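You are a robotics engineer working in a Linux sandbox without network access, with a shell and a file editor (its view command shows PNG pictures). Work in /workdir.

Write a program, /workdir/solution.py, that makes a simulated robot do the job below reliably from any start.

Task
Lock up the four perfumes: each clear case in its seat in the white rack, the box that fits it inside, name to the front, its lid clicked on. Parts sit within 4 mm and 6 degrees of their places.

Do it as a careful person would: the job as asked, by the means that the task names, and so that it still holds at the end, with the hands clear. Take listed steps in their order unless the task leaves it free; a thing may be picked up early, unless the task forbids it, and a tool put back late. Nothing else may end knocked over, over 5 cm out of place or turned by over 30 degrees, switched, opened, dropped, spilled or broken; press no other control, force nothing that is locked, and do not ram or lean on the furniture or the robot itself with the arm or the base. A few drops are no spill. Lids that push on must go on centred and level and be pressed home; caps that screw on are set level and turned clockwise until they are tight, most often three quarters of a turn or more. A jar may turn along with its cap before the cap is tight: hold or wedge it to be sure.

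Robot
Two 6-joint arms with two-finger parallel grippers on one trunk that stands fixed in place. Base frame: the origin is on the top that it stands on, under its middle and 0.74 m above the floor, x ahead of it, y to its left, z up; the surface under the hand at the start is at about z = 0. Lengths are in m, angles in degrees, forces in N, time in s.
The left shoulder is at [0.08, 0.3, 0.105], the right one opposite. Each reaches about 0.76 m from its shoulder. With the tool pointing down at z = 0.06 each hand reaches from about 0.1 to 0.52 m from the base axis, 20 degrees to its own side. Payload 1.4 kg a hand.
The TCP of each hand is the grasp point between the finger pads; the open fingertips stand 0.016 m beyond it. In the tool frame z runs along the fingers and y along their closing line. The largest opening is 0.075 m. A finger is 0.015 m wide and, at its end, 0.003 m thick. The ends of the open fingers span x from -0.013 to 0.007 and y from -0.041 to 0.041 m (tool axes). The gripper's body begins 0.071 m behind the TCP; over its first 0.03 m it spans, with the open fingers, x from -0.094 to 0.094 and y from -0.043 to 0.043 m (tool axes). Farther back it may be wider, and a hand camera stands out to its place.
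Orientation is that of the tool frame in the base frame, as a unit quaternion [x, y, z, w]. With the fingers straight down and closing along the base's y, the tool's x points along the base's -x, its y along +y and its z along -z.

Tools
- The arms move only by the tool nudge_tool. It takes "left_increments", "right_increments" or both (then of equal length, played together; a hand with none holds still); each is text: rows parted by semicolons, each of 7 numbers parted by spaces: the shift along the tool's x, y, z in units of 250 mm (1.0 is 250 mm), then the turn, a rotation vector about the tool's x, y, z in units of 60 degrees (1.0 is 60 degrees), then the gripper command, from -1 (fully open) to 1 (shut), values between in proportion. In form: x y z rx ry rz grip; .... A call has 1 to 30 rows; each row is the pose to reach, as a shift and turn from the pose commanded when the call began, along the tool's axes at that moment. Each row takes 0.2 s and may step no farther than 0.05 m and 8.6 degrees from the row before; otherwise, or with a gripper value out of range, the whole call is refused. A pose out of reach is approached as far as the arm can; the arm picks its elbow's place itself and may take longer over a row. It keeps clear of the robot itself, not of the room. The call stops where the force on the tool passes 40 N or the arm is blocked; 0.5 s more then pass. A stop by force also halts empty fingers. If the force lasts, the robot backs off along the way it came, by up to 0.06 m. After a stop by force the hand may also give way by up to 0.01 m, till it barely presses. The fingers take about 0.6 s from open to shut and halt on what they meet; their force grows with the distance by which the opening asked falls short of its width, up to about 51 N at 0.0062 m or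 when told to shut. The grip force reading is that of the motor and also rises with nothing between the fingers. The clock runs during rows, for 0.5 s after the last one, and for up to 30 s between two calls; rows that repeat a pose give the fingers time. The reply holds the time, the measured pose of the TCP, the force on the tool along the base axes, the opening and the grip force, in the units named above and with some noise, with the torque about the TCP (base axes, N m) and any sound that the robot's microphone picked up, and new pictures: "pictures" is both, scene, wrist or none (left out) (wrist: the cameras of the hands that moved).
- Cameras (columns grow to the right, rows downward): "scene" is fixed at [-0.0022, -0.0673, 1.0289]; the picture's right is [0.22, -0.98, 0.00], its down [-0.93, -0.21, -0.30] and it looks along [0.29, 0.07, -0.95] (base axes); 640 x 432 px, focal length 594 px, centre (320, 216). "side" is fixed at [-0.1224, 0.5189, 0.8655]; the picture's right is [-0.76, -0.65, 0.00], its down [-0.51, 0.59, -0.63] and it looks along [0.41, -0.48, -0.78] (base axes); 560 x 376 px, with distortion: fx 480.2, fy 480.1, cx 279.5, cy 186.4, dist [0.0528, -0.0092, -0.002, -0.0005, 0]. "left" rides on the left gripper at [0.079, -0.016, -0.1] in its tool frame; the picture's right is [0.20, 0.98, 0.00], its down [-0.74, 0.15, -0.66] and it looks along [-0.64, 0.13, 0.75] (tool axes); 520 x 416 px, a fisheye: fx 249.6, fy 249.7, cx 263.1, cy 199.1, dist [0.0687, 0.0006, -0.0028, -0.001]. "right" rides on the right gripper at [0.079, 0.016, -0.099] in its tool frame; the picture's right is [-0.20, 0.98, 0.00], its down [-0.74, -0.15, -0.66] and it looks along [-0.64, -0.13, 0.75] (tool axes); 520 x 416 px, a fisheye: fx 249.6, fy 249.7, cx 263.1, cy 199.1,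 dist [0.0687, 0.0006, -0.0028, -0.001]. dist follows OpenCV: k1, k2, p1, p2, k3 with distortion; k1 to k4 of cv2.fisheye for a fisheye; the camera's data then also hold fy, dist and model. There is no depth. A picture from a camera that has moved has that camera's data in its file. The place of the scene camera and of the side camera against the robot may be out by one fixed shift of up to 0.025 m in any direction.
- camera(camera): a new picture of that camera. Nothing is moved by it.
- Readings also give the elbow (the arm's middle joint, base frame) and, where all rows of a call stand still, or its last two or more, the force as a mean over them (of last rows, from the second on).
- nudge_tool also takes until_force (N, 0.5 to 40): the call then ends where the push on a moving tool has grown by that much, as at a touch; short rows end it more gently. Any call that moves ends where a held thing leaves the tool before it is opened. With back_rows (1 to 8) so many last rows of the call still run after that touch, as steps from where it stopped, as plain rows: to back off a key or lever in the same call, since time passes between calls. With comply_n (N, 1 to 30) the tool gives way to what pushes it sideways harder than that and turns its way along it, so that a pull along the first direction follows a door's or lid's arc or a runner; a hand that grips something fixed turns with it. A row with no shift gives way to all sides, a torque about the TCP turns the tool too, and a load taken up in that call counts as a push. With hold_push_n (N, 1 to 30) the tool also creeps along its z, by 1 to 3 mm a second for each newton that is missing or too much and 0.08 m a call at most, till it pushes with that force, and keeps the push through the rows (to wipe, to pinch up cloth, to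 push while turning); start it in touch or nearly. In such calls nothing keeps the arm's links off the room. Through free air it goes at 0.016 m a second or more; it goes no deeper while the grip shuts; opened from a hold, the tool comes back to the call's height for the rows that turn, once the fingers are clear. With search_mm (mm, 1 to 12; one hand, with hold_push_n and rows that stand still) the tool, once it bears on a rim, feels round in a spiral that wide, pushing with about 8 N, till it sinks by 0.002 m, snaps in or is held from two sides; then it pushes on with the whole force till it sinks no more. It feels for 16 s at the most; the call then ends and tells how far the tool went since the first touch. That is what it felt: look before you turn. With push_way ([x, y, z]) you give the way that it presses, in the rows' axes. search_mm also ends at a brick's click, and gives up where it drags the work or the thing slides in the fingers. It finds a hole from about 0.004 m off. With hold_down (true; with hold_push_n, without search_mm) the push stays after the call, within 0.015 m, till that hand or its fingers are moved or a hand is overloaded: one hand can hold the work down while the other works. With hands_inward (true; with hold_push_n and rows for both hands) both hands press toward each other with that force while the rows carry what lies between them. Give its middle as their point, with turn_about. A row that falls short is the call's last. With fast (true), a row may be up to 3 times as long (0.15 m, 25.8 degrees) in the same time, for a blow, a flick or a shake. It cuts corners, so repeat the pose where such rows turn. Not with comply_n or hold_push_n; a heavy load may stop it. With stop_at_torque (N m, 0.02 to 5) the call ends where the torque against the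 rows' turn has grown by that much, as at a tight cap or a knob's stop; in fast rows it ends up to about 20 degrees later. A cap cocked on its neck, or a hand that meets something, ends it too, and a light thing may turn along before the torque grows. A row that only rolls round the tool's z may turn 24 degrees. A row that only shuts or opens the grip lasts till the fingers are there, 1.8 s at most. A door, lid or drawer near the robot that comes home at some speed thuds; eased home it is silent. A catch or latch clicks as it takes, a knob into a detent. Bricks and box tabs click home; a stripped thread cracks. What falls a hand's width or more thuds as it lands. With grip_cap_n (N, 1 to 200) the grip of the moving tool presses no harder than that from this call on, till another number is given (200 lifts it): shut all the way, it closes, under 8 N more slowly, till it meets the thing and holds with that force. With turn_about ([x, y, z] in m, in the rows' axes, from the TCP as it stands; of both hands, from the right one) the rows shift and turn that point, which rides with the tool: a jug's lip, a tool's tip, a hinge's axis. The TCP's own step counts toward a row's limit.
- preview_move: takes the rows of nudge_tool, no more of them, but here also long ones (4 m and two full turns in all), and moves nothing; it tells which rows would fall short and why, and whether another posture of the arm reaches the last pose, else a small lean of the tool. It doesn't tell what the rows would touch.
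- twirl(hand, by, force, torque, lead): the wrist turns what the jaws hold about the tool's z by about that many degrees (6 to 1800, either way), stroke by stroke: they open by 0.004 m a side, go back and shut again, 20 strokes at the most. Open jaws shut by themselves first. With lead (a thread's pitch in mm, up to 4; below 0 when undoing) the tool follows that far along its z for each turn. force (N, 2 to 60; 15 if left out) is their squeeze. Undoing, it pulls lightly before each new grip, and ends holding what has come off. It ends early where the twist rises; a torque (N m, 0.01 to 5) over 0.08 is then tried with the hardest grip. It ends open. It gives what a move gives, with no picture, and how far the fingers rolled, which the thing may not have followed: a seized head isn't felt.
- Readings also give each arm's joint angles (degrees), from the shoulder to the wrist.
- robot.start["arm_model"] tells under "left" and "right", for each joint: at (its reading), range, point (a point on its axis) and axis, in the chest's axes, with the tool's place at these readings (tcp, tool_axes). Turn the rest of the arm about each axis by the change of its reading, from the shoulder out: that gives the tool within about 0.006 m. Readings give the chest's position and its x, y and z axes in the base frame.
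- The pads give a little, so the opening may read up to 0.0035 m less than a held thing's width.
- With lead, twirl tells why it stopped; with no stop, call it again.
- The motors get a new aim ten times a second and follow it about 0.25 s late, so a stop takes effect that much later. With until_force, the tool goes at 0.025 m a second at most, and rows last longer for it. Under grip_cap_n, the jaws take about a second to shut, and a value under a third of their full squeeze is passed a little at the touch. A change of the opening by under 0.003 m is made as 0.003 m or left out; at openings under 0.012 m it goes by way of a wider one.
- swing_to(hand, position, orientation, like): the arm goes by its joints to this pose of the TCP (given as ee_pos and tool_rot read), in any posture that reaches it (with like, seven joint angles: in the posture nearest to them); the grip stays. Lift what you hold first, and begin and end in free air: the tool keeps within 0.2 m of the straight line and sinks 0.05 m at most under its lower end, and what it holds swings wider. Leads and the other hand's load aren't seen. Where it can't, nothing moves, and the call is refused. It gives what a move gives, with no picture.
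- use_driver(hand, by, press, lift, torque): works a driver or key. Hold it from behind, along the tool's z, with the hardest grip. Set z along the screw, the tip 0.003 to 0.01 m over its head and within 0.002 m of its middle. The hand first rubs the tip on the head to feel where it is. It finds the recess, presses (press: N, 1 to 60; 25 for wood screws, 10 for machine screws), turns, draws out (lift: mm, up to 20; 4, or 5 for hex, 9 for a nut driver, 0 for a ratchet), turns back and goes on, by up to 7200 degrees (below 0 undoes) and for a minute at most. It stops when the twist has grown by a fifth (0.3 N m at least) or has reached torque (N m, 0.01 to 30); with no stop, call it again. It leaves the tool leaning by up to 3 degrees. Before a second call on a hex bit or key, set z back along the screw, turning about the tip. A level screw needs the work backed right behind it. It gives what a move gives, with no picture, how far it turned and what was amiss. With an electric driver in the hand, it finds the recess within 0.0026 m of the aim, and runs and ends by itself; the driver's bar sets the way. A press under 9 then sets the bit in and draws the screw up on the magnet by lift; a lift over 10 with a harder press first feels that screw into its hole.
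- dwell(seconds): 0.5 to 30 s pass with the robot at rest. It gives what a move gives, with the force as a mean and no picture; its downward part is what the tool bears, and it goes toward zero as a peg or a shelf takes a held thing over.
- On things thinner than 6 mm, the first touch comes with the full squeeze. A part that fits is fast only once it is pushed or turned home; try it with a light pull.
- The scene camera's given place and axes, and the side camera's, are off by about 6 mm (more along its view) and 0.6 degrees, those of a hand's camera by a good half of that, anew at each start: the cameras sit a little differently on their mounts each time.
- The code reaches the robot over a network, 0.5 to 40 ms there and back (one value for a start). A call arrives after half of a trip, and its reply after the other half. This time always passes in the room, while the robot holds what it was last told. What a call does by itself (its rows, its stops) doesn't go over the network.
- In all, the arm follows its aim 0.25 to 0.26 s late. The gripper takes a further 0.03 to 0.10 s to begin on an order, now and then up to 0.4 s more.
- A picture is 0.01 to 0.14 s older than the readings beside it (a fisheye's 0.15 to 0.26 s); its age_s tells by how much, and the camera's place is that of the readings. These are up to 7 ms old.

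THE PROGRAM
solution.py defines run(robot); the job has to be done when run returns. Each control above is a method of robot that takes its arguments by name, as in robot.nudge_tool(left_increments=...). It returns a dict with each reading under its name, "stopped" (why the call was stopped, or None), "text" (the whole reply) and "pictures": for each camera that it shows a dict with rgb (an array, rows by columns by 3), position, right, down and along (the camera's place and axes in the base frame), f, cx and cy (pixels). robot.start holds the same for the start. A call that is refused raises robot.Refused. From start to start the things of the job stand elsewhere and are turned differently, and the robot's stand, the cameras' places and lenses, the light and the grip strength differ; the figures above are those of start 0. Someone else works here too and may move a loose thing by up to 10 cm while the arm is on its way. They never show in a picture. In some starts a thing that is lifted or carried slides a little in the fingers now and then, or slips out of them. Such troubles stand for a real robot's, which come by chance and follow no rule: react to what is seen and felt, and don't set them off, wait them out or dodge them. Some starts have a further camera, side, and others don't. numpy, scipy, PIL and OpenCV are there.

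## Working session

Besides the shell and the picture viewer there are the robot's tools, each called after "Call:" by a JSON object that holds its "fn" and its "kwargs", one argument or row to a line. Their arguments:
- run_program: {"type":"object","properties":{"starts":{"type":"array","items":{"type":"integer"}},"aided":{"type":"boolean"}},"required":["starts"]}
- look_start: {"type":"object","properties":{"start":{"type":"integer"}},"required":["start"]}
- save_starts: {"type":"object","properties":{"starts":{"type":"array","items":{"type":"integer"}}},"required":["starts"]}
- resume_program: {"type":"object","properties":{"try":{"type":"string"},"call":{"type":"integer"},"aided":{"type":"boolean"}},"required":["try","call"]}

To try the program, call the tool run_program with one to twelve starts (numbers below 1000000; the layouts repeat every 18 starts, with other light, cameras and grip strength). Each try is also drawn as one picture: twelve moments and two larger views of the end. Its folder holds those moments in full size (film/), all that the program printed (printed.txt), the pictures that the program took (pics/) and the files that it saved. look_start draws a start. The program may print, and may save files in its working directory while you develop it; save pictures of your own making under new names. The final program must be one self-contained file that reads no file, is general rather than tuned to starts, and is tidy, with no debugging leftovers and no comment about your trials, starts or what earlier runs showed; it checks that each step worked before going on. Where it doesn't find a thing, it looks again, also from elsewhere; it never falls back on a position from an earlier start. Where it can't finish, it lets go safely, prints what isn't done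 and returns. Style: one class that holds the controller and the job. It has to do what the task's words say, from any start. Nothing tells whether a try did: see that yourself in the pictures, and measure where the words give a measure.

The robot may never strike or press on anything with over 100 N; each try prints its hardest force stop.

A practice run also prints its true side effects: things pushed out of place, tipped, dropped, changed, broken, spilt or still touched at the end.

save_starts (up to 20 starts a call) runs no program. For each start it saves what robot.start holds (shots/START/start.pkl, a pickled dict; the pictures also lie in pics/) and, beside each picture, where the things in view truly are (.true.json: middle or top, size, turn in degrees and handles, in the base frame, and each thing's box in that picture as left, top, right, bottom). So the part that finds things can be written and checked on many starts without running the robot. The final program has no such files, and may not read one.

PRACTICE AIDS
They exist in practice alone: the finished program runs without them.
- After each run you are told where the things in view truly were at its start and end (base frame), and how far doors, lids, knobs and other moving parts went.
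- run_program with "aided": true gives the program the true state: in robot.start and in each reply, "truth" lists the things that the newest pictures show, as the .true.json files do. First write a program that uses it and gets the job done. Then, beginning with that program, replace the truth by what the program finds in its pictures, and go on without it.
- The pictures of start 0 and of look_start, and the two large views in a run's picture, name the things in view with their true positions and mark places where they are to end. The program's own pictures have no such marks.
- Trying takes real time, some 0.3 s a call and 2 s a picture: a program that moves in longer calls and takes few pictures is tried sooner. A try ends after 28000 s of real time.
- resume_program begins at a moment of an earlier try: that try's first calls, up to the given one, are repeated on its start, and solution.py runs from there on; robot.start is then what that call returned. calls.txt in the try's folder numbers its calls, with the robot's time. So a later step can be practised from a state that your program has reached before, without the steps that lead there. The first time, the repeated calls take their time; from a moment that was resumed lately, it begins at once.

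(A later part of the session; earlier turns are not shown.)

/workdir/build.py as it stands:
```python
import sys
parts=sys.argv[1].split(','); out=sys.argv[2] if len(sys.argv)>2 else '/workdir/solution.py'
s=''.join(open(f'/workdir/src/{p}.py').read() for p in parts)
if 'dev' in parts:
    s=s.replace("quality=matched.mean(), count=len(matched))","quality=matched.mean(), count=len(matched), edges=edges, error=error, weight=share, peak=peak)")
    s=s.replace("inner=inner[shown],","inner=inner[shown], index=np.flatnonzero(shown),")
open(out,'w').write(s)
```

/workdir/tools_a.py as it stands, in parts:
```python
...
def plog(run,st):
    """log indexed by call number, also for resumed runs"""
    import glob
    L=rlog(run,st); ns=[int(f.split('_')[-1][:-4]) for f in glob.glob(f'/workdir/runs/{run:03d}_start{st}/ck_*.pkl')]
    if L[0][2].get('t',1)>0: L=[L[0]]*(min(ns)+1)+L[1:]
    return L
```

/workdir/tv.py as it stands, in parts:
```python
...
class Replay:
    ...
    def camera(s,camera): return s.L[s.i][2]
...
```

```bash
cd /workdir && ls runs/035_start500 runs/035_start500/film; ls runs/035_start500/pics | head -24 | tr '\n' ' '; sed -n 28,60p runs/035_start500/calls.txt | cut -c1-200
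```

```text
runs/035_start500:
calls.txt
film
film.png
pics
printed.txt
solution.py

runs/035_start500/film:
00_0s.png
01_30s.png
02_63s.png
03_121s.png
04_157s.png
05_201s.png
06_259s.png
07_330s.png
08_415s.png
09_575s.png
10_710s.png
11_861s.png
000_left.json 000_left.png 000_right.json 000_right.png 000_scene.json 000_scene.png 000_side.json 000_side.png 005_left.json 005_left.png 009_left.json 009_left.png 012_left.json 012_left.png 014_left.json 014_left.png 017_left.json 017_left.png 019_left.json 019_left.png 023_right.json 023_right.png 027_right.json 027_right.png 28 66.1 s nudge_tool
29 66.1 s camera
30 72.1 s nudge_tool
31 95.2 s nudge_tool
32 100.4 s nudge_tool
33 100.4 s camera
34 103.1 s nudge_tool
35 105.2 s nudge_tool
36 106.9 s nudge_tool
37 106.9 s camera
38 114.1 s nudge_tool
39 119.2 s nudge_tool
40 119.2 s camera
41 121.2 s nudge_tool
42 124.2 s nudge_tool
43 127.1 s nudge_tool
44 130.0 s nudge_tool
45 132.9 s nudge_tool
46 135.9 s nudge_tool
47 138.8 s nudge_tool
48 138.8 s camera
49 142.1 s nudge_tool
50 145.2 s nudge_tool
51 148.2 s nudge_tool
52 151.1 s nudge_tool
53 154.0 s nudge_tool
54 156.5 s nudge_tool
55 158.8 s nudge_tool
56 161.3 s nudge_tool
57 163.2 s nudge_tool
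58 163.9 s swing_to
59 167.5 s nudge_tool
60 167.5 s camera
```

View /workdir/runs/035_start500/film.png

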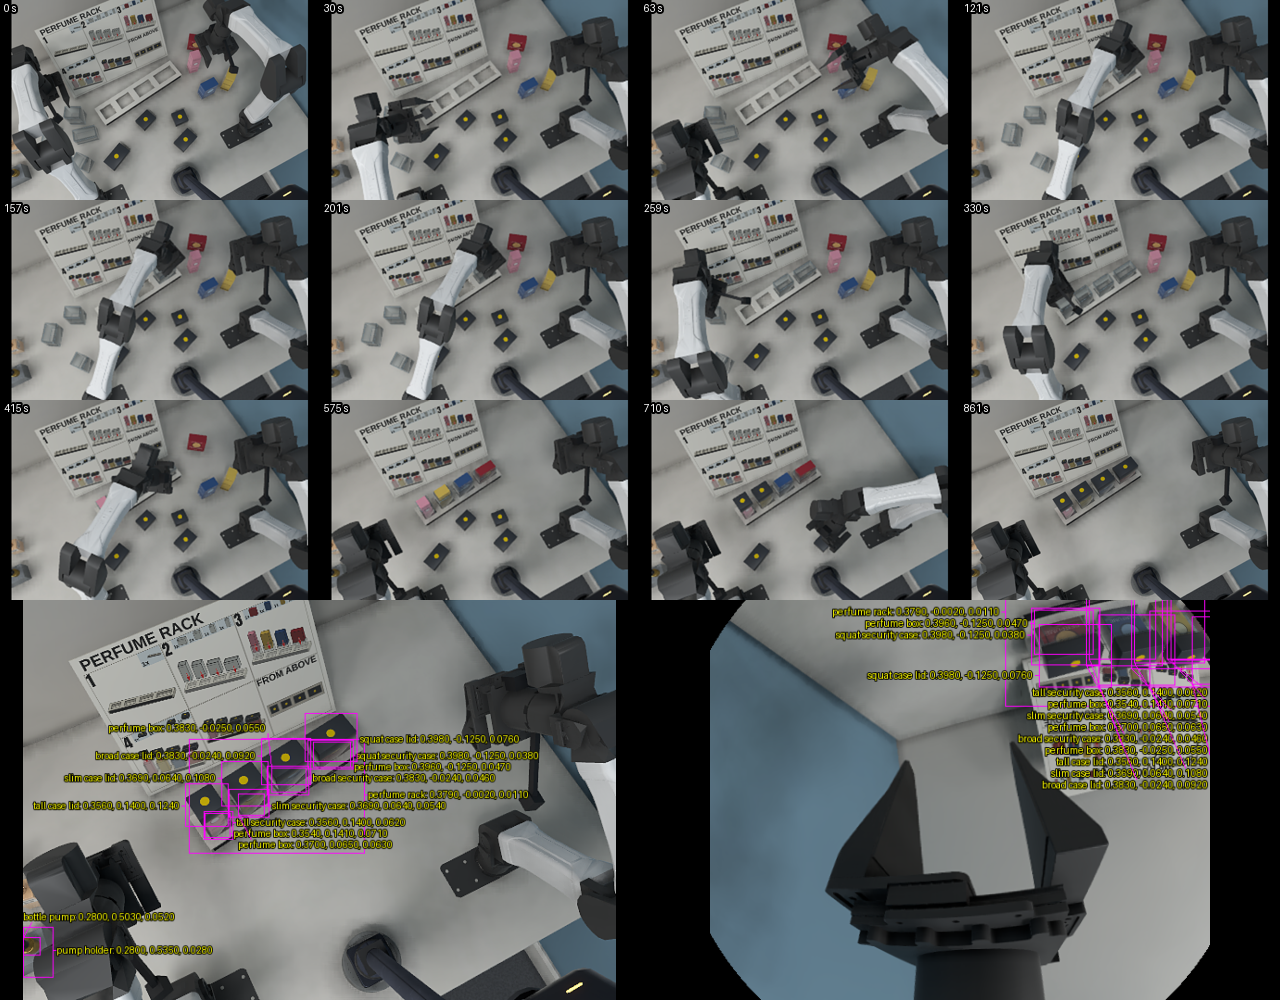

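```bash
cd /workdir && python3 build.py rec,p0,p1,p2,p2b,p3,p4,p5,dev,dev2
```

```text
(no output)
```

Call:
{"fn": "run_program", "kwargs": {
  "starts": [500,511],
  "aided": true
}}

```text
start 500: the program ran to its end; ended at 822 s after 348 calls; force stops 0; side effects: none; picture: runs/036_start500/film.png
truly, at the start (base frame, m): perfume rack middle [0.379, -0.002, 0.011], turned -81.0 degrees; tall security case middle [0.212, 0.29, 0.054], turned -49.0 degrees; perfume box middle [0.379, -0.243, 0.059], turned -100.0 degrees; slim security case middle [0.387, 0.253, 0.046], turned -117.0 degrees; perfume box middle [0.255, -0.328, 0.051], turned 131.0 degrees; broad security case middle [0.358, 0.354, 0.038], turned -30.0 degrees; perfume box middle [0.261, -0.239, 0.043], turned -88.0 degrees; squat security case middle [0.307, 0.247, 0.03], turned -102.0 degrees; perfume box middle [0.463, -0.307, 0.035], turned -126.0 degrees; tall case lid middle [0.213, -0.093, 0.015], turned -95.0 degrees; slim case lid middle [0.262, 0.026, 0.015], turned -71.0 degrees; broad case lid middle [0.127, -0.07, 0.015], turned -71.0 degrees; squat case lid middle [0.185, 0.179, 0.015], turned -65.0 degrees; buff tester bottle middle [0.38, 0.49, 0.037], turned -99.0 degrees; bottle pump middle [0.28, 0.503, 0.052], turned -90.0 degrees; swab pot middle [0.445, 0.53, 0.039], turned 90.0 degrees
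truly, at the end (base frame, m): perfume rack middle [0.379, -0.002, 0.011], turned -81.0 degrees; tall security case middle [0.356, 0.14, 0.062], turned -81.0 degrees; perfume box middle [0.354, 0.14, 0.071], turned -81.0 degrees; slim security case middle [0.369, 0.063, 0.054], turned 99.0 degrees; perfume box middle [0.371, 0.064, 0.063], turned -81.0 degrees; broad security case middle [0.382, -0.026, 0.046], turned -81.0 degrees; perfume box middle [0.381, -0.025, 0.055], turned -81.0 degrees; squat security case middle [0.398, -0.126, 0.038], turned 99.0 degrees; perfume box middle [0.399, -0.126, 0.047], turned -81.0 degrees; tall case lid middle [0.356, 0.14, 0.124], turned -82.0 degrees; slim case lid middle [0.369, 0.063, 0.108], turned -82.0 degrees; broad case lid middle [0.382, -0.026, 0.092], turned -82.0 degrees; squat case lid middle [0.398, -0.126, 0.076], turned -80.0 degrees; bottle pump middle [0.28, 0.503, 0.052], turned -90.0 degrees; bottle pump middle [0.28, 0.567, 0.052], turned -90.0 degrees; pump holder middle [0.28, 0.535, 0.028], turned -90.0 degrees
calls 348 pics 85 sim 822 real 675 cpu 64

start 511: the program ran to its end; ended at 783 s after 343 calls; force stops 0; side effects: none; picture: runs/036_start511/film.png
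truly, at the start (base frame, m): perfume rack middle [0.406, -0.047, 0.011], turned -95.0 degrees; tall security case middle [0.297, 0.306, 0.054], turned 53.0 degrees; perfume box middle [0.451, -0.294, 0.059], turned -86.0 degrees; slim security case middle [0.44, 0.203, 0.046], turned -103.0 degrees; perfume box middle [0.381, -0.396, 0.051], turned -101.0 degrees; broad security case middle [0.382, 0.357, 0.038], turned -120.0 degrees; perfume box middle [0.345, -0.305, 0.043], turned -67.0 degrees; squat security case middle [0.363, 0.211, 0.03], turned -93.0 degrees; perfume box middle [0.543, -0.344, 0.035], turned -146.0 degrees; tall case lid middle [0.29, -0.144, 0.015], turned 152.0 degrees; slim case lid middle [0.297, -0.028, 0.015], turned -105.0 degrees; broad case lid middle [0.173, -0.104, 0.015], turned -101.0 degrees; squat case lid middle [0.27, 0.123, 0.015], turned -93.0 degrees; buff tester bottle middle [0.43, 0.44, 0.037], turned -99.0 degrees; bottle pump middle [0.33, 0.453, 0.052], turned -90.0 degrees; pump holder middle [0.33, 0.485, 0.028], turned -90.0 degrees
truly, at the end (base frame, m): perfume rack middle [0.406, -0.047, 0.011], turned -95.0 degrees; tall security case middle [0.419, 0.096, 0.062], turned 85.0 degrees; perfume box middle [0.418, 0.096, 0.071], turned -96.0 degrees; slim security case middle [0.412, 0.019, 0.054], turned -95.0 degrees; perfume box middle [0.411, 0.02, 0.063], turned -95.0 degrees; broad security case middle [0.405, -0.071, 0.046], turned 85.0 degrees; perfume box middle [0.404, -0.071, 0.055], turned -96.0 degrees; squat security case middle [0.394, -0.171, 0.038], turned -95.0 degrees; perfume box middle [0.395, -0.17, 0.047], turned -95.0 degrees; tall case lid middle [0.419, 0.096, 0.124], turned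 -95.0 degrees; slim case lid middle [0.412, 0.019, 0.108], turned -94.0 degrees; broad case lid middle [0.405, -0.071, 0.092], turned -94.0 degrees; squat case lid middle [0.394, -0.171, 0.076], turned -94.0 degrees; bottle pump middle [0.33, 0.453, 0.052], turned -90.0 degrees; bottle pump middle [0.33, 0.517, 0.052], turned -90.0 degrees; pump holder middle [0.33, 0.485, 0.028], turned -90.0 degrees
calls 343 pics 87 sim 783 real 634 cpu 64
```

```bash
cd /workdir && cat > solution.py <<'E'
def run(robot):
    print(robot.start['text'][:1100])
    for c in ('scene', 'side', 'left', 'right'):
        try: robot.camera(camera=c)
        except robot.Refused: pass
E
export OMP_NUM_THREADS=1; cat > t82.py <<'E'
from tr import *
import glob,re
A=[]
for d in sorted(glob.glob('runs/03[1-6]_start*')):
    run,st=map(int,re.findall(r'(\d+)_start(\d+)',d)[0])
    if run==35: continue
    for i,(n,k,r) in enumerate(plog(run,st)):
        if n=='nudge_tool' and 'text' in r:
            h='left' if 'left_increments' in k else 'right'; q=np.delete(r[h+'_joint angles'],2)
            A.append((run,st,i,np.linalg.norm(r[h+'_force']),*q,*r[h+'_force']))
A=np.array(A)
for lo,hi in ((20,25),(25,30),(30,35),(35,40),(40,50),(50,70),(70,100),(100,180)):
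    F=A[(A[:,6]>=lo)&(A[:,6]<hi),3]
    if len(F): print('elbow',lo,hi,len(F),np.percentile(F,[50,90,99,100]))
print(A[(A[:,1]==500)&(A[:,2]>36)&(A[:,2]<56)])
E
python3 t82.py
```

```text
elbow 20 25 2 [ 6.7 11.  12.  12.1]
elbow 25 30 1 [2.6 2.6 2.6 2.6]
elbow 30 35 4 [ 8.5 16.2 16.8 16.9]
elbow 35 40 6 [ 6.3 13.2 16.7 17.1]
elbow 40 50 221 [ 6.6 13.2 17.7 18.7]
elbow 50 70 1642 [ 3.9 10.1 17.5 21.4]
elbow 70 100 3535 [ 2.7  7.6 18.5 21.4]
elbow 100 180 2431 [ 2.2  4.3  7.3 19.8]
[[ 36.  500.   38.   10.3  43.3   9.2  81.9  66.4  96.6  17.5  -5.7   6.1  -6.1]
 [ 36.  500.   39.    7.8  49.7  44.9  49.7  54.6  74.9 -26.9  -4.3   5.6  -3.3]
 [ 36.  500.   41.    6.   49.7  46.5  50.   54.4  74.8 -26.9   3.9  -4.4   1.2]
 [ 36.  500.   42.    9.   49.7  45.8  50.7  54.2  74.8 -26.9  -5.4   6.3  -3.4]
 [ 36.  500.   43.    3.8  49.7  45.8  50.1  54.   74.8 -26.9  -2.6   2.5  -1.2]
 [ 36.  500.   44.    1.2  49.7  46.1  50.1  54.   74.8 -26.9  -0.6   0.   -1. ]
 [ 36.  500.   45.   11.8  49.7  46.1  50.2  53.8  74.8 -26.9  -7.3   7.9  -4.8]
 [ 36.  500.   46.    7.   49.8  46.1  50.   53.8  74.8 -26.9  -4.2   4.6  -3.2]
 [ 36.  500.   47.    4.5  49.7  46.2  50.2  53.9  74.8 -27.6   2.5  -3.5   1.2]
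 [ 36.  500.   48.    2.7  49.7  46.2  50.2  53.8  74.8 -27.1   1.   -1.6   2. ]
 [ 36.  500.   50.    6.6  49.7  46.2  50.2  53.8  74.8 -26.9   4.2  -4.8   1.8]
 [ 36.  500.   51.    0.4  49.8  46.1  49.6  53.8  74.8 -26.9   0.2   0.   -0.4]
 [ 36.  500.   52.    0.7  49.8  46.8  49.6  54.2  74.8 -27.3  -0.6  -0.2  -0.3]
 [ 36.  500.   53.    2.4  49.9  47.6  49.9  54.   74.7 -27.3  -1.9   1.5   0. ]
 [ 36.  500.   54.    7.3  50.   49.   50.4  53.4  74.8 -27.2   0.9  -0.8   7.2]
 [ 36.  500.   55.    2.9  50.1  48.8  50.3  53.1  74.7 -27.1  -2.3   1.6  -0.7]]
```

Call:
{"fn": "resume_program", "kwargs": {
  "try": "035_start500",
  "call": 57
}}

```text
start 500: the program ran to its end; ended at 163 s after 4 calls; force stops 1, the hardest at 40 N; side effects: sc case3 is still touched; picture: runs/037_start500/film.png
truly, at the start (base frame, m): perfume rack middle [0.379, -0.002, 0.011], turned -81.0 degrees; tall security case middle [0.212, 0.29, 0.054], turned -49.0 degrees; perfume box middle [0.379, -0.243, 0.059], turned -100.0 degrees; slim security case middle [0.387, 0.253, 0.046], turned -117.0 degrees; perfume box middle [0.255, -0.328, 0.051], turned 131.0 degrees; broad security case middle [0.358, 0.354, 0.038], turned -30.0 degrees; perfume box middle [0.261, -0.239, 0.043], turned -88.0 degrees; squat security case middle [0.307, 0.247, 0.03], turned -102.0 degrees; perfume box middle [0.463, -0.307, 0.035], turned -126.0 degrees; tall case lid middle [0.213, -0.093, 0.015], turned -95.0 degrees; slim case lid middle [0.262, 0.026, 0.015], turned -71.0 degrees; broad case lid middle [0.127, -0.07, 0.015], turned -71.0 degrees; squat case lid middle [0.185, 0.179, 0.015], turned -65.0 degrees; buff tester bottle middle [0.38, 0.49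, 0.037], turned -99.0 degrees; bottle pump middle [0.28, 0.503, 0.052], turned -90.0 degrees; swab pot middle [0.445, 0.53, 0.039], turned 90.0 degrees
truly, at the end (base frame, m): perfume rack middle [0.379, -0.002, 0.011], turned -81.0 degrees; tall security case middle [0.212, 0.29, 0.054], turned -49.0 degrees; perfume box middle [0.379, -0.243, 0.059], turned -100.0 degrees; slim security case middle [0.387, 0.253, 0.046], turned -117.0 degrees; perfume box middle [0.255, -0.328, 0.051], turned 131.0 degrees; broad security case middle [0.358, 0.354, 0.038], turned -30.0 degrees; perfume box middle [0.261, -0.239, 0.043], turned -88.0 degrees; squat security case middle [0.396, -0.12, 0.055], turned 99.0 degrees; perfume box middle [0.463, -0.307, 0.035], turned -126.0 degrees; tall case lid middle [0.213, -0.093, 0.015], turned -95.0 degrees; slim case lid middle [0.262, 0.026, 0.015], turned -71.0 degrees; broad case lid middle [0.127, -0.07, 0.015], turned -71.0 degrees; squat case lid middle [0.185, 0.179, 0.015], turned -65.0 degrees; perfume rack leaflet middle [0.572, 0.029, 0.133], turned -89.0 degrees
t: 163.2
left_ee_pos: [0.3928, -0.13, 0.0878]
left_tool_rot: [0.623, 0.733, -0.173, 0.214]
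left_force: [2.9, -3.0, -0.7]
left_ft_torque: [0.01, -0.01, 0.06]
left_grip_width: 0.0426
left_finger_force: 27.0
left_joint angles: [49.7, 47.0, 0.0, 49.4, 55.1, 74.8, -27.2]
left_elbow: [0.198, 0.1368, 0.2852]
right_ee_pos: [0.2227, -0.2995, 0.2593]
right_tool_rot: [0.001, 0.944, 0.001, 0.331]
right_force: [0.4, -1.3, -0.5]
right_ft_torque: [0.0, 0.01, 0.03]
right_grip_width: 0.075
right_finger_force: 0.1
right_joint angles: [0.1, -38.6, 0.0, 102.0, 78.0, 90.0, 0.2]
right_elbow: [-0.0849, -0.3001, 0.3111]
left joints allow a turn about the tool's z of: [90.0, -150.0]
chest position: [0.0001, -0.0, 0.105]
chest axes: [[1.0, 0.0, 0.0], [0.0, 1.0, 0.0], [0.0, 0.0, 1.0]]
stops so far: 1, the hardest at 40 N
```

```bash
cd /workdir && cp final_v3.py solution.py && wc solution.py && python3 -c "import ast;ast.parse(open('solution.py').read());print('ok')" && ls && wc -l src/*
```

```text
  1816  12672 102549 solution.py
ok
ak.py
ba.py
build.py
dbg.sh
e50.py
ed.py
ex1.py
ex2.py
faces.pkl
final_v1.py
final_v2.py
final_v3.py
fit4.pkl
fit4b0.pkl
fit4b1.pkl
kin.py
pics
plan.txt
racks.pkl
rec.py
resume.txt
rp.py
runs
shots
solution.py
src
src_v1
src_v2
src_v3
src_v4
src_v5
src_v6
src_v7
src_v8
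start0
t1.py
t10.py
t11.py
t12.py
t13.py
t14.py
t15.py
t16.py
t17.py
t18.py
t19.py
t2.py
t20.py
t21.py
t22.py
t23.py
t24.py
t25.py
t26.py
t27.py
t28.py
t29.py
t3.py
t30.py
t31.py
t32.py
t33.py
t34.py
t35.py
t36.py
t37.py
t38.py
t39.py
t4.py
t40.py
t41.py
t42.py
t43.py
t44.py
t5.py
t50.py
t51.py
t52.py
t53.py
t54.py
t55.py
t56.py
t57.py
t6.py
t60.py
t61.py
t62.py
t63.py
t64.py
t65.py
t66.py
t67.py
t68.py
t69.py
t7.py
t70.py
t71.py
t72.py
t73.py
t74.py
t75.py
t76.py
t77.py
t78.py
t79.py
t8.py
t80.py
t81.py
t82.py
t9.py
tc.py
td.py
te.py
tk.py
tk_drop.txt
tk_move.txt
tools_a.py
tp.py
tq.py
tr.py
ts.py
ts2.py
ts3.py
tt.py
tu.py
tv.py
v
vis0.py
    17 src/dev.py
    89 src/dev2.py
    21 src/dev3.py
     7 src/dev4.py
    21 src/ex3.py
    46 src/ex4.py
    34 src/ex5.py
    19 src/ex6.py
   181 src/p0.py
   178 src/p1.py
   256 src/p2.py
   321 src/p2b.py
   338 src/p3.py
   145 src/p4.py
   397 src/p5.py
   182 src/p5x.py
    18 src/rec.py
  2270 total
```

```bash
cd /workdir && sed -n 1,330p solution.py
```

```text
"""Lock up four perfumes: cases into the rack, boxes into the cases, lids clicked on.

The hand cameras do all the seeing. The edges of each thing are fitted in every picture, and one
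Kalman filter holds the poses of the things together with the errors of both arms.
A thing's frame lies in the middle of its foot: x along its width, -y to its front, z up.
"""
from types import SimpleNamespace

import cv2
import numpy as np
from scipy.ndimage import gaussian_filter
from scipy.optimize import least_squares
from scipy.spatial.transform import Rotation

DEG = np.pi / 180
SIDE = {'left': 1, 'right': -1}
OTHER = {'left': 'right', 'right': 'left'}

# The parts, from the tall set to the squat one.
SETS = ('tall', 'slim', 'broad', 'squat')
SIZES = {'case': [(0.045 + 0.012 * i, 0.043, 0.108 - 0.016 * i) for i in range(4)],
         'box': [(0.036 + 0.012 * i, 0.034, 0.118 - 0.016 * i) for i in range(4)],
         'lid': [(0.051 + 0.012 * i, 0.049, 0.029) for i in range(4)]}
RACK_SIZE = (0.36, 0.08, 0.022)
LEAFLET_SIZE, LEAFLET_LEAN = (0.42, 0.1, 0.297), 26 * DEG
SEATS = (-0.1425, -0.0655, 0.0235, 0.1245)
SEAT_FLOOR = 0.008
CASE_FLOOR = 0.004
LID_OVERLAP = 0.0065

# What the parts look like.
CORNER, STEP, LINE = range(3)
STRIP = (0.349, 0.016)
SEAT_ROOM, CHAMFER = 0.00125, 0.0015
RINGS, RING_INSET = (0.0011, 0.0109), 0.0005
ROUNDING = {'case': (0.5, 0), 'box': (0.1, 0.00023), 'lid': (0.34, 0.00011)}  # how far corners seem cut: pixels, m
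DOT = 0.008
DISC, LABEL = 0.62, (0.08, 0.38)
BOX_COLOURS = ((24, 0.25, 0.7), (-80, 0.35, 1.5), (126, 0.4, 1.5), (13, 0.7, 2.5))

# The arms.
LINKS = ((0.02, 0, 0), (0, 0, 0.264), (0.245, 0, 0.06), (0.074, 0, 0), (0, 0, 0), (0.1663, 0, -0.044))
LOW = np.array([-75, -80, 20, -88, 2, -118]) * DEG
HIGH = np.array([110, 110, 172, 88, 178, 118]) * DEG
MARGIN = np.array([2, 2, 2, 3.5, 12, 3.5])
BAND = np.array([0.4, 1.2, 1.05, 1.45, 1.35, 0.85]) * DEG
SCATTER = np.array([0.1, 0.15, 0.22, 0.15, 0.15, 0.15]) * DEG
STIFFNESS = np.array([80, 80, 80, 10, 10, 10])
PARK = np.array([0, -39, 102, 78, 90, 0]) * DEG
SURVEY = np.array([[0, -39, 102, 78, 90, 0], [28, -18, 97, 62, 120, -100], [62, -17, 98, 71, 114, 33],
                   [26, -25, 101, 76, 109, 85], [8, -25, 114, 68, 51, 85], [-22, -41, 109, 76, 70, 84]]) * DEG
OPEN = 0.075
FINGERTIPS = np.array([[0.006, -0.039, 0.0142], [0.006, 0.039, 0.0142]])
GRIP = {'case': 30, 'box': 22, 'lid': 35}
SQUASH = 0.0003
TOLERANCE = {'case': 0.0006, 'box': 0.0008, 'lid': 0.0005}
HOPS = ((0, 0), (0, 0), (0.0016, 0), (-0.0016, 0), (0, 0.0014), (0, -0.0014))  # toward the camera and across its view
BACK, LEAST_BACK = 0.045, 0.028  # how far the hand stands off from a thing before and after gripping it
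REGRIP = 2.5
PATIENCE, ROUNDS = 12, 3

# The robot's stand and the arms' feet: (x, y, size).
STAND = ((0, 0, (0.12, 0.12, 0.08)), (0, 0, (0.06, 0.06, 1)), (0.06, 0.3, (0.08, 0.2, 0.02)), (0.06, -0.3, (0.08, 0.2, 0.02)),
         (0.06, 0.3, (0.13, 0.12, 0.16)), (0.06, -0.3, (0.13, 0.12, 0.16)))


def shift(x, y, z):
    """Pure translations; the arguments may be arrays."""
    p = np.stack(np.broadcast_arrays(x, y, z), -1)
    T = np.tile(np.eye(4), p.shape[:-1] + (1, 1))
    T[..., :3, 3] = p
    return T


def turn(axis, angle):
    """Pure rotations about a coordinate axis; the angle may be an array."""
    T = np.tile(np.eye(4), np.shape(angle) + (1, 1))
    i, j = (axis + 1) % 3, (axis + 2) % 3
    T[..., i, i] = T[..., j, j] = np.cos(angle)
    T[..., j, i] = np.sin(angle)
    T[..., i, j] = -T[..., j, i]
    return T


def frame(rotation, position):
    T = np.eye(4)
    T[:3, :3], T[:3, 3] = rotation, position
    return T


def inv(T):
    out = np.array(T)
    out[..., :3, :3] = np.swapaxes(T[..., :3, :3], -1, -2)
    out[..., :3, 3:] = -out[..., :3, :3] @ T[..., :3, 3:]
    return out


def apply(T, points):
    return points @ np.swapaxes(T[..., :3, :3], -1, -2) + T[..., None, :3, 3]


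def from_twist(d):
    """The pose that has the translation d[:3] and the rotation vector d[3:]."""
    return frame(Rotation.from_rotvec(d[3:]).as_matrix(), d[:3])


def to_twist(T):
    return np.r_[T[:3, 3], Rotation.from_matrix(T[:3, :3]).as_rotvec()]


def adjoint(T):
    """Carries a small twist from the frame T into the frame in which T is given."""
    A = np.zeros((6, 6))
    A[:3, :3] = A[3:, 3:] = T[:3, :3]
    A[:3, 3:] = np.cross(T[:3, 3], T[:3, :3].T).T
    return A


def unit(v):
    return v / (np.linalg.norm(v, axis=-1, keepdims=True) + 1e-12)


def spread(position, degrees):
    """Six standard deviations from those of the position (m) and of the rotation (degrees)."""
    return np.r_[np.broadcast_to(position, 3), np.broadcast_to(degrees, 3) * DEG]


def chain(hand, q):
    """The frames of the six joints and of the tool, by the readings q."""
    s = SIDE[hand]
    angles = (q - np.array([0, 0, 90, 0, 90, 0]) * DEG) * [-s, 1, 1, 1, s, -s]
    T, frames = shift(0.06, 0.3 * s, 0.105), []
    for k, axis in enumerate((2, 1, 1, 1, 2, 0)):
        frames.append(T @ turn(axis, angles[..., k]))
        T = frames[-1] @ shift(*LINKS[k])
    return frames + [T @ turn(1, np.pi / 2)]


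def jacobian(hand, q):
    """The tool's twist, in its own axes, for a turn of each joint."""
    s = SIDE[hand]
    *joints, tool = chain(hand, q)
    return np.stack([sign * adjoint(inv(tool) @ T)[:, 3 + axis]
                     for T, axis, sign in zip(joints, (2, 1, 1, 1, 2, 0), (-s, 1, 1, 1, s, -s))], 1)


def joints_for(hand, T):
    """Inverse kinematics. Out of reach, the elbow comes out straight, which is past its limit."""
    s, x, y, z = SIDE[hand], T[..., :3, 0], T[..., :3, 1], T[..., :3, 2]
    wrist = T[..., :3, 3] - 0.1663 * z - 0.044 * x - [0.06, 0.3 * s, 0.105]
    azimuth = np.arctan2(wrist[..., 1], wrist[..., 0])
    c, n = np.cos(azimuth), np.sin(azimuth)
    pitch = np.arctan2(-z[..., 2], c * z[..., 0] + n * z[..., 1])
    yaw = np.arcsin(np.clip(c * z[..., 1] - n * z[..., 0], -1, 1))
    out = np.hypot(wrist[..., 0], wrist[..., 1]) - 0.02 - 0.074 * np.cos(pitch)
    up = wrist[..., 2] + 0.074 * np.sin(pitch)
    d, upper, fore = np.hypot(out, up), 0.264, np.hypot(0.245, 0.06)
    shoulder = np.arctan2(out, up) - np.arccos(np.clip((d * d + upper ** 2 - fore ** 2) / (2 * d * upper), -1, 1))
    elbow = np.arccos(np.clip((d * d - upper ** 2 - fore ** 2) / (2 * fore * upper), -1, 1)) + np.arctan2(0.06, 0.245)
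    top = np.stack([c * np.sin(pitch), n * np.sin(pitch), np.cos(pitch)], -1)
    roll = np.arctan2((y * top).sum(-1), -(x * top).sum(-1))
    return np.stack([-s * azimuth, shoulder, elbow, pitch - shoulder - elbow + np.pi / 2,
                     np.pi / 2 + s * yaw, -s * roll], -1)


def raised(q, share):
    """Readings drawn up and back by this share of the way to the parking posture."""
    return q + share * (PARK - q) * [0, 1, 1, 1, 0.5, 0]


def box_distance(points, T, size):
    """Signed distance of points from a block that stands on the origin of T."""
    half = np.asarray(size) / 2
    d = np.abs((points - T[:3, 3]) @ T[:3, :3] - [0, 0, half[2]]) - half
    return np.linalg.norm(np.maximum(d, 0), axis=-1) + np.minimum(d.max(-1), 0)


def box_points(size, counts):
    """A grid of points through a block, corners included."""
    axes = [np.linspace(-0.5, 0.5, n) * s for n, s in zip(counts, size)]
    return np.stack(np.meshgrid(*axes), -1).reshape(-1, 3) + [0, 0, size[2] / 2]


def sameness(ways, directions):
    """A cost for looking from these ways, after the given directions have been tried."""
    return 3 * np.exp(6 * (ways @ np.transpose(directions) - 1)).sum(1)


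def rests(thing):
    """The six ways in which a thing can rest on the table, upright first, with its middle over the origin."""
    turns = [np.eye(4), turn(0, np.pi / 2), turn(1, np.pi / 2), turn(0, np.pi), turn(0, -np.pi / 2), turn(1, -np.pi / 2)]
    return [shift(0, 0, np.abs(T[2, :3]) @ thing.size / 2) @ T @ shift(0, 0, -thing.size[2] / 2) for T in turns]


class Trouble(Exception):
    """A step did not work and has to be begun anew."""


class PerfumeLocker:
    STRAY = spread(0.0008, 0.2)

    def __init__(self, robot):
        self.robot = robot
        self.reply = robot.start
        self.random = np.random.default_rng(0)
        self.arms, self.things, self.snapped, self.clutter = {}, {}, False, 0.55
        self.mean, self.slot, self.cov = {}, {}, np.zeros((0, 0))
        for hand in SIDE:
            q = self.readings(hand)
            self.arms[hand] = SimpleNamespace(
                q=q, aim=q.copy(), side=np.zeros(6), opening=OPEN, grip=-1.0, held=None, camera=None, white=None,
                adrift=False, centre=0.0, lead=np.array([BAND, BAND]) - np.array([0, 0, 0.3, 0.35, 0, 0]) * DEG)
            self.add_state((hand, 'zero'), np.zeros(6), np.full(6, 2 * DEG))
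            self.add_state((hand, 'play'), np.array([0.15, 0, 0, 0.25, 0.25, 0.25]) * DEG, np.full(6, 0.1 * DEG))
            self.add_state((hand, 'base'), np.eye(4), spread(0.01, 0.8))
            self.add_state((hand, 'mount'), np.eye(4), spread(0.004, 1.5))
            self.add_state((hand, 'stray'), np.eye(4), self.STRAY)
        self.add_thing('rack', 'rack', None, RACK_SIZE)
        self.add_thing('leaflet', 'leaflet', None, LEAFLET_SIZE)
        for kind, sizes in SIZES.items():
            for index, size in enumerate(sizes):
                self.add_thing(f'{SETS[index]} {kind}', kind, index, size)

    def add_thing(self, name, kind, index, size):
        """A thing's sides are the other frames that fit its outline; its marks tell how likely each of them is.

        Where two of its lengths are nearly the same, a quarter turn leads to another side.
        """
        thing = self.things[name] = SimpleNamespace(
            name=name, kind=kind, index=index, size=np.array(size), outline=self.outline(kind, size), parent=None,
            found=False, fallen=False, done=False, setbacks=0, stand=None, bad_grip=False)
        middle, axis = shift(0, 0, size[2] / 2), 1 if abs(size[0] - size[2]) < 0.005 else 2
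        square = abs(size[0] - size[3 - axis]) < 0.005
        thing.sides = np.array([middle @ turn(axis, k * np.pi / 2) @ turn(0, over) @ inv(middle)
                                for over in ((0,) if kind == 'case' else (0, np.pi))
                                for k in range(0, 4 if kind == 'box' else 2, 1 if square else 2)])
        thing.quarter = thing.sides[1] if square else None
        thing.marks = np.zeros(len(thing.sides))
        self.add_state(name, np.eye(4), np.zeros(6))

    def mates(self, thing):
        """The case and the box of a thing's set."""
        return [self.things[f'{SETS[thing.index]} {kind}'] for kind in ('case', 'box')]

    def readings(self, hand):
        return np.delete(self.reply[hand + '_joint angles'], 2) * DEG

    # ------------------------------------------------------------------ the filter

    def add_state(self, key, value, sigma):
        n = len(self.cov)
        self.mean[key], self.slot[key] = value, slice(n, n + 6)
        self.cov = np.pad(self.cov, (0, 6))
        self.loosen(key, sigma)

    def loosen(self, key, sigma):
        """Adds doubt: six standard deviations, or a matrix whose columns are independent errors."""
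        root = np.diag(sigma) if sigma.ndim == 1 else sigma
        self.cov[self.slot[key], self.slot[key]] += root @ root.T

    def slack(self, thing):
        """How a thing may shift unseen: between the fingers, in its place or on the table."""
        if thing.parent in SIDE:
            return adjoint(inv(self.mean[thing.name])) * spread([0.003, 0.0007, 0.003], [0.7, 2, 0.7])
        size = 1 if thing.parent else 3
        return adjoint(frame(self.pose(thing.name)[:3, :3].T, 0)) * spread([0.001, 0.001, 0], [0, 0, 1]) * size

    def scale_error(self, key, factor):
        self.cov[self.slot[key]] *= factor
        self.cov[:, self.slot[key]] *= factor

    def hand_pose(self, hand, q):
        """Where the tool truly is at the readings q."""
        m = self.mean
        true = q + m[hand, 'zero'] - m[hand, 'play'] * self.arms[hand].side
        return m[hand, 'base'] @ chain(hand, true)[-1] @ m[hand, 'mount'] @ m[hand, 'stray']

    def hand_joints(self, hand, pose, side=0):
        """The readings at which the tool truly has this pose, with the gears' play on this side."""
        m = self.mean
        true = joints_for(hand, inv(m[hand, 'base']) @ pose @ inv(m[hand, 'mount'] @ m[hand, 'stray']))
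        return true - m[hand, 'zero'] + m[hand, 'play'] * side

    def pose(self, name):
        if name is None:
            return np.eye(4)
        if name in SIDE:
            return self.hand_pose(name, self.arms[name].q)
        return self.pose(self.things[name].parent) @ self.mean[name]

    def block(self, thing):
        """The pose and size of the block that a thing takes up. The leaflet's is a board that leans back."""
        if thing.kind == 'leaflet':
            return self.pose(thing.name) @ turn(0, -LEAFLET_LEAN) @ shift(0, thing.size[1] / 2, 0), thing.size
        return self.pose(thing.name), thing.size

    def sensitivity(self, name):
        """How the pose of a hand or thing, in its own axes, depends on the filter's errors."""
        J = np.zeros((6, len(self.cov)))
        if name in SIDE:
            arm, stray = self.arms[name], self.mean[name, 'stray']
            joints = adjoint(inv(self.mean[name, 'mount'] @ stray)) @ jacobian(name, arm.q + self.mean[name, 'zero'])
            J[:, self.slot[name, 'base']] = adjoint(inv(self.pose(name)) @ self.mean[name, 'base'])
            J[:, self.slot[name, 'zero']] = joints
            J[:, self.slot[name, 'play']] = -joints * arm.side
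            J[:, self.slot[name, 'mount']] = adjoint(inv(stray))
            J[:, self.slot[name, 'stray']] = np.eye(6)
        elif name is not None:
            J = adjoint(inv(self.mean[name])) @ self.sensitivity(self.things[name].parent)
            J[:, self.slot[name]] += np.eye(6)
        return J

    def relative(self, base, name):
        """The pose of one thing in the frame of another, and its sensitivity."""
        T = inv(self.pose(base)) @ self.pose(name)
        return T, self.sensitivity(name) - adjoint(inv(T)) @ self.sensitivity(base)

    def correct(self, J, residual):
        """Takes in measurements that have been scaled to unit noise."""
        gain = np.linalg.solve(J @ self.cov @ J.T + np.eye(len(J)), J @ self.cov).T
        keep = np.eye(len(self.cov)) - gain @ J
        self.cov = keep @ self.cov @ keep.T + gain @ gain.T
        step = gain @ residual
        for key, value in self.mean.items():
            d = step[self.slot[key]]
            self.mean[key] = value + d if value.ndim == 1 else value @ from_twist(d)

    def attach(self, name, parent):
        """From now on the thing rides on this hand or thing (None is the table)."""
        F = np.eye(len(self.cov))
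```

```bash
cd /workdir && cat src/p4.py
```

```text
    # ------------------------------------------------------------------ moving

    def send(self, hand, aims, passed=(), **options):
        """Plays aims for the joints, a row for each, with more rows where a step is too long.

        passed lists the readings at which joints turn back on the way.
        """
        arm, rows = self.arms[hand], []
        aims = np.clip(aims, LOW, HIGH)
        for a, b in zip([arm.aim, *aims], aims):
            step = to_twist(inv(chain(hand, a)[-1]) @ chain(hand, b)[-1])
            count = int(max(np.linalg.norm(step[:3]) / 0.04, np.linalg.norm(step[3:]) / (7 * DEG))) + 1
            rows += list(np.linspace(a, b, count + 1)[1:])
        for part in (np.array(rows[k:k + 30]) for k in range(0, len(rows), 30)):
            steps = inv(chain(hand, arm.aim)[-1]) @ chain(hand, part)[-1]
            text = ';'.join(' '.join(f'{v:.6f}' for v in (*(to_twist(T) / spread(0.25, 60)), arm.grip)) for T in steps)
            self.reply = self.robot.nudge_tool(**{hand + '_increments': text}, **options)
            self.snapped |= any(sound in str(self.reply.get('heard')) for sound in ('snap', 'click'))
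            stopped, reached = self.reply['stopped'], self.readings(hand)
            short = stopped or 'out of reach' in self.reply['text']
            arm.aim, arm.adrift = (reached, True) if short else (part[-1], arm.adrift)
            slipped = arm.held and self.reply[hand + '_grip_width'] < arm.opening - 0.008
            if stopped or slipped:
                break
        self.arm_moved(hand, [reached] if stopped else [*passed, reached])
        if slipped:
            thing, arm.held = self.things[arm.held], None
            self.attach(thing.name, None)
            thing.found, thing.fallen = False, True
            raise Trouble('it slipped out of the fingers')
        if stopped or 'meet the other arm' in self.reply['text']:
            raise Trouble(stopped or 'the other arm is in the way')

    def follow(self, hand, path, pace=0.1, halt=True):
        """Moves along a path of readings. Each joint's aim leads by what its friction holds back."""
        arm, aims = self.arms[hand], []
        lead = arm.aim - arm.q
        for a, b in zip([arm.q, *path], path):
            lead = np.where(np.abs(b - a) > 0.05 * DEG, np.sign(b - a) * BAND, lead)
            shares = np.linspace(0, 1, int(np.abs(b - a).max() / pace) + 2 + halt)[1:, None]
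            aims += list(a + (b - a) * ((1 - np.cos(np.pi * shares)) / 2 if halt else shares) + lead)
        self.send(hand, aims + aims[-1:] * 2 + [path[-1]], path[:-1])

    def travel(self, hand, end):
        """Goes to the readings end on a free path."""
        arm = self.arms[hand]
        if np.abs(end - arm.q).max() > 1.5 * DEG:
            self.follow(hand, self.route(hand, end)[1:])
        if arm.adrift:
            self.attempt(self.anchor, hand)

    def anchor(self, hand):
        """Sets the aim outright, as it is only known roughly after a move that ended short."""
        arm = self.arms[hand]
        tool = chain(hand, arm.aim)[-1]
        self.reply = self.robot.swing_to(hand=hand, position=tool[:3, 3].tolist(), like=np.insert(arm.aim / DEG, 2, 0).tolist(),
                                         orientation=Rotation.from_matrix(tool[:3, :3]).as_quat().tolist())
        self.arm_moved(hand, [self.readings(hand)])
        arm.adrift = False

    def glide(self, hand, *poses, step=0.01):
        """Moves the tool in straight lines through these poses, as far as the arm reaches."""
        way = [self.pose(hand)]
        for pose in poses:
            start = way[-1]
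            twist = to_twist(inv(start) @ pose)
            count = int(max(np.linalg.norm(twist[:3]), 0.2 * np.linalg.norm(twist[3:])) / step) + 1
            way += [start @ from_twist(twist * share) for share in np.linspace(0, 1, count + 1)[1:]]
        sides = np.sign(np.diff(self.hand_joints(hand, np.array(way)), axis=0))
        path = self.hand_joints(hand, np.array(way[1:]), sides)
        path = path[np.logical_and.accumulate(((path > LOW - DEG) & (path < HIGH + DEG)).all(1))]
        if len(path):
            self.follow(hand, np.clip(path, LOW, HIGH), halt=False)

    def set_opening(self, hand, opening, **options):
        """Sets the fingers and returns how far apart they are."""
        arm = self.arms[hand]
        arm.grip = 1 - 2 * opening / OPEN
        self.send(hand, [arm.aim] * 3, **options)
        arm.opening = self.reply[hand + '_grip_width']
        return arm.opening

    def creep(self, hand, end, way):
        """Sets some joints finely: they draw back, then come slowly in the given way (1, -1, or 0 to stay)."""
        arm = self.arms[hand]
        end, row = np.where(way != 0, end, arm.aim), ((way > 0).astype(int), np.arange(6))
        last, back = end + way * arm.lead[row], 1.5 * DEG * way
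        self.send(hand, [end - back - way * BAND] * 3 + list(np.linspace(last - back, last, 7)[1:]) + [last] * 2 + [end],
                  [np.where(way != 0, end, arm.q) - back])
        arm.lead[row] -= 0.4 * way * np.clip(arm.q - end, -0.5 * DEG, 0.5 * DEG)

    def landing(self, hand, carried, target, q=None):
        """How an upright frame that the hand carries would meet its target if the shoulder alone lowered it.

        Returns its error there, how each joint changes that error, and the readings there.
        """
        q = np.array(self.arms[hand].q if q is None else q)
        for _ in range(3):
            error = to_twist(inv(target) @ self.hand_pose(hand, q) @ carried)
            J = adjoint(inv(self.mean[hand, 'mount'] @ carried)) @ jacobian(hand, q + self.mean[hand, 'zero'])
            q[1] -= error[2] / J[2, 1]
        return error, J, q

    def lower(self, hand, carried, target, pace=0.006):
        """Brings a carried frame to its target's height with the shoulder alone. Returns how far above it then is."""
        self.follow(hand, [self.landing(hand, carried, target)[2]], pace, halt=False)
        return (inv(target) @ self.pose(hand) @ carried)[2, 3]

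    def settle(self, hand, carried, target, gap, levers, tolerance):
        """Trims the joints till a carried frame hangs over its target. Returns how far off it was at first.

        The levers tell how much each of its six errors counts.
        """
        arm, levers = self.arms[hand], np.array(levers)
        subsets = (np.arange(1, 64)[:, None] >> np.arange(6) & 1).astype(bool)
        misses = []
        for tries in range(8):
            error, J, down = self.landing(hand, carried, target)
            height = (arm.q - down)[1] * J[2, 1]
            misses.append(np.hypot(np.linalg.norm(error * levers), max(0, gap - height - 0.004)))
            if misses[-1] < tolerance * (1 + tries / 10):
                break
            residual = np.r_[error * levers, 0.06 * (height - gap)]
            A = np.vstack([(J - np.outer(J[:, 1], J[2]) / J[2, 1]) * levers[:, None], 0.06 * J[2]])
            options = []
            for moving in subsets:
                B = A * moving
                step = -np.linalg.solve(B.T @ B + 0.004 ** 2 * np.eye(6), B.T @ residual)
                cost = np.sum((residual + B @ step) ** 2) + np.sum((B * SCATTER) ** 2) + 1e-9 * moving.sum()
                options.append((cost + max(0, gap - 0.003 - height - J[2] @ step), moving, step))
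            _, moving, step = min(options, key=lambda o: o[0])
            way = np.where(np.abs(J[2]) > 0.1, -np.sign(J[2]), np.where(arm.side < 0, -1, 1)) * moving
            self.creep(hand, arm.q + step + self.mean[hand, 'play'] * (way - arm.side), way)
        return misses[0]

    def push(self, hand, point, force):
        """Presses on a point of the table's frame with this force, by loading each joint with its share."""
        arm, tool = self.arms[hand], self.pose(hand)
        start, q = arm.aim, arm.q
        wrench = np.r_[force @ tool[:3, :3], np.cross(point - tool[:3, 3], force) @ tool[:3, :3]]
        load = jacobian(hand, q + self.mean[hand, 'zero']).T @ wrench / STIFFNESS
        last = q + load + np.clip(load / 2, -BAND, BAND)
        self.send(hand, list(np.linspace(start, last, 9)[1:]) + [last] * 2)
        self.send(hand, list(np.linspace(last, arm.q, 4)[1:]))
```

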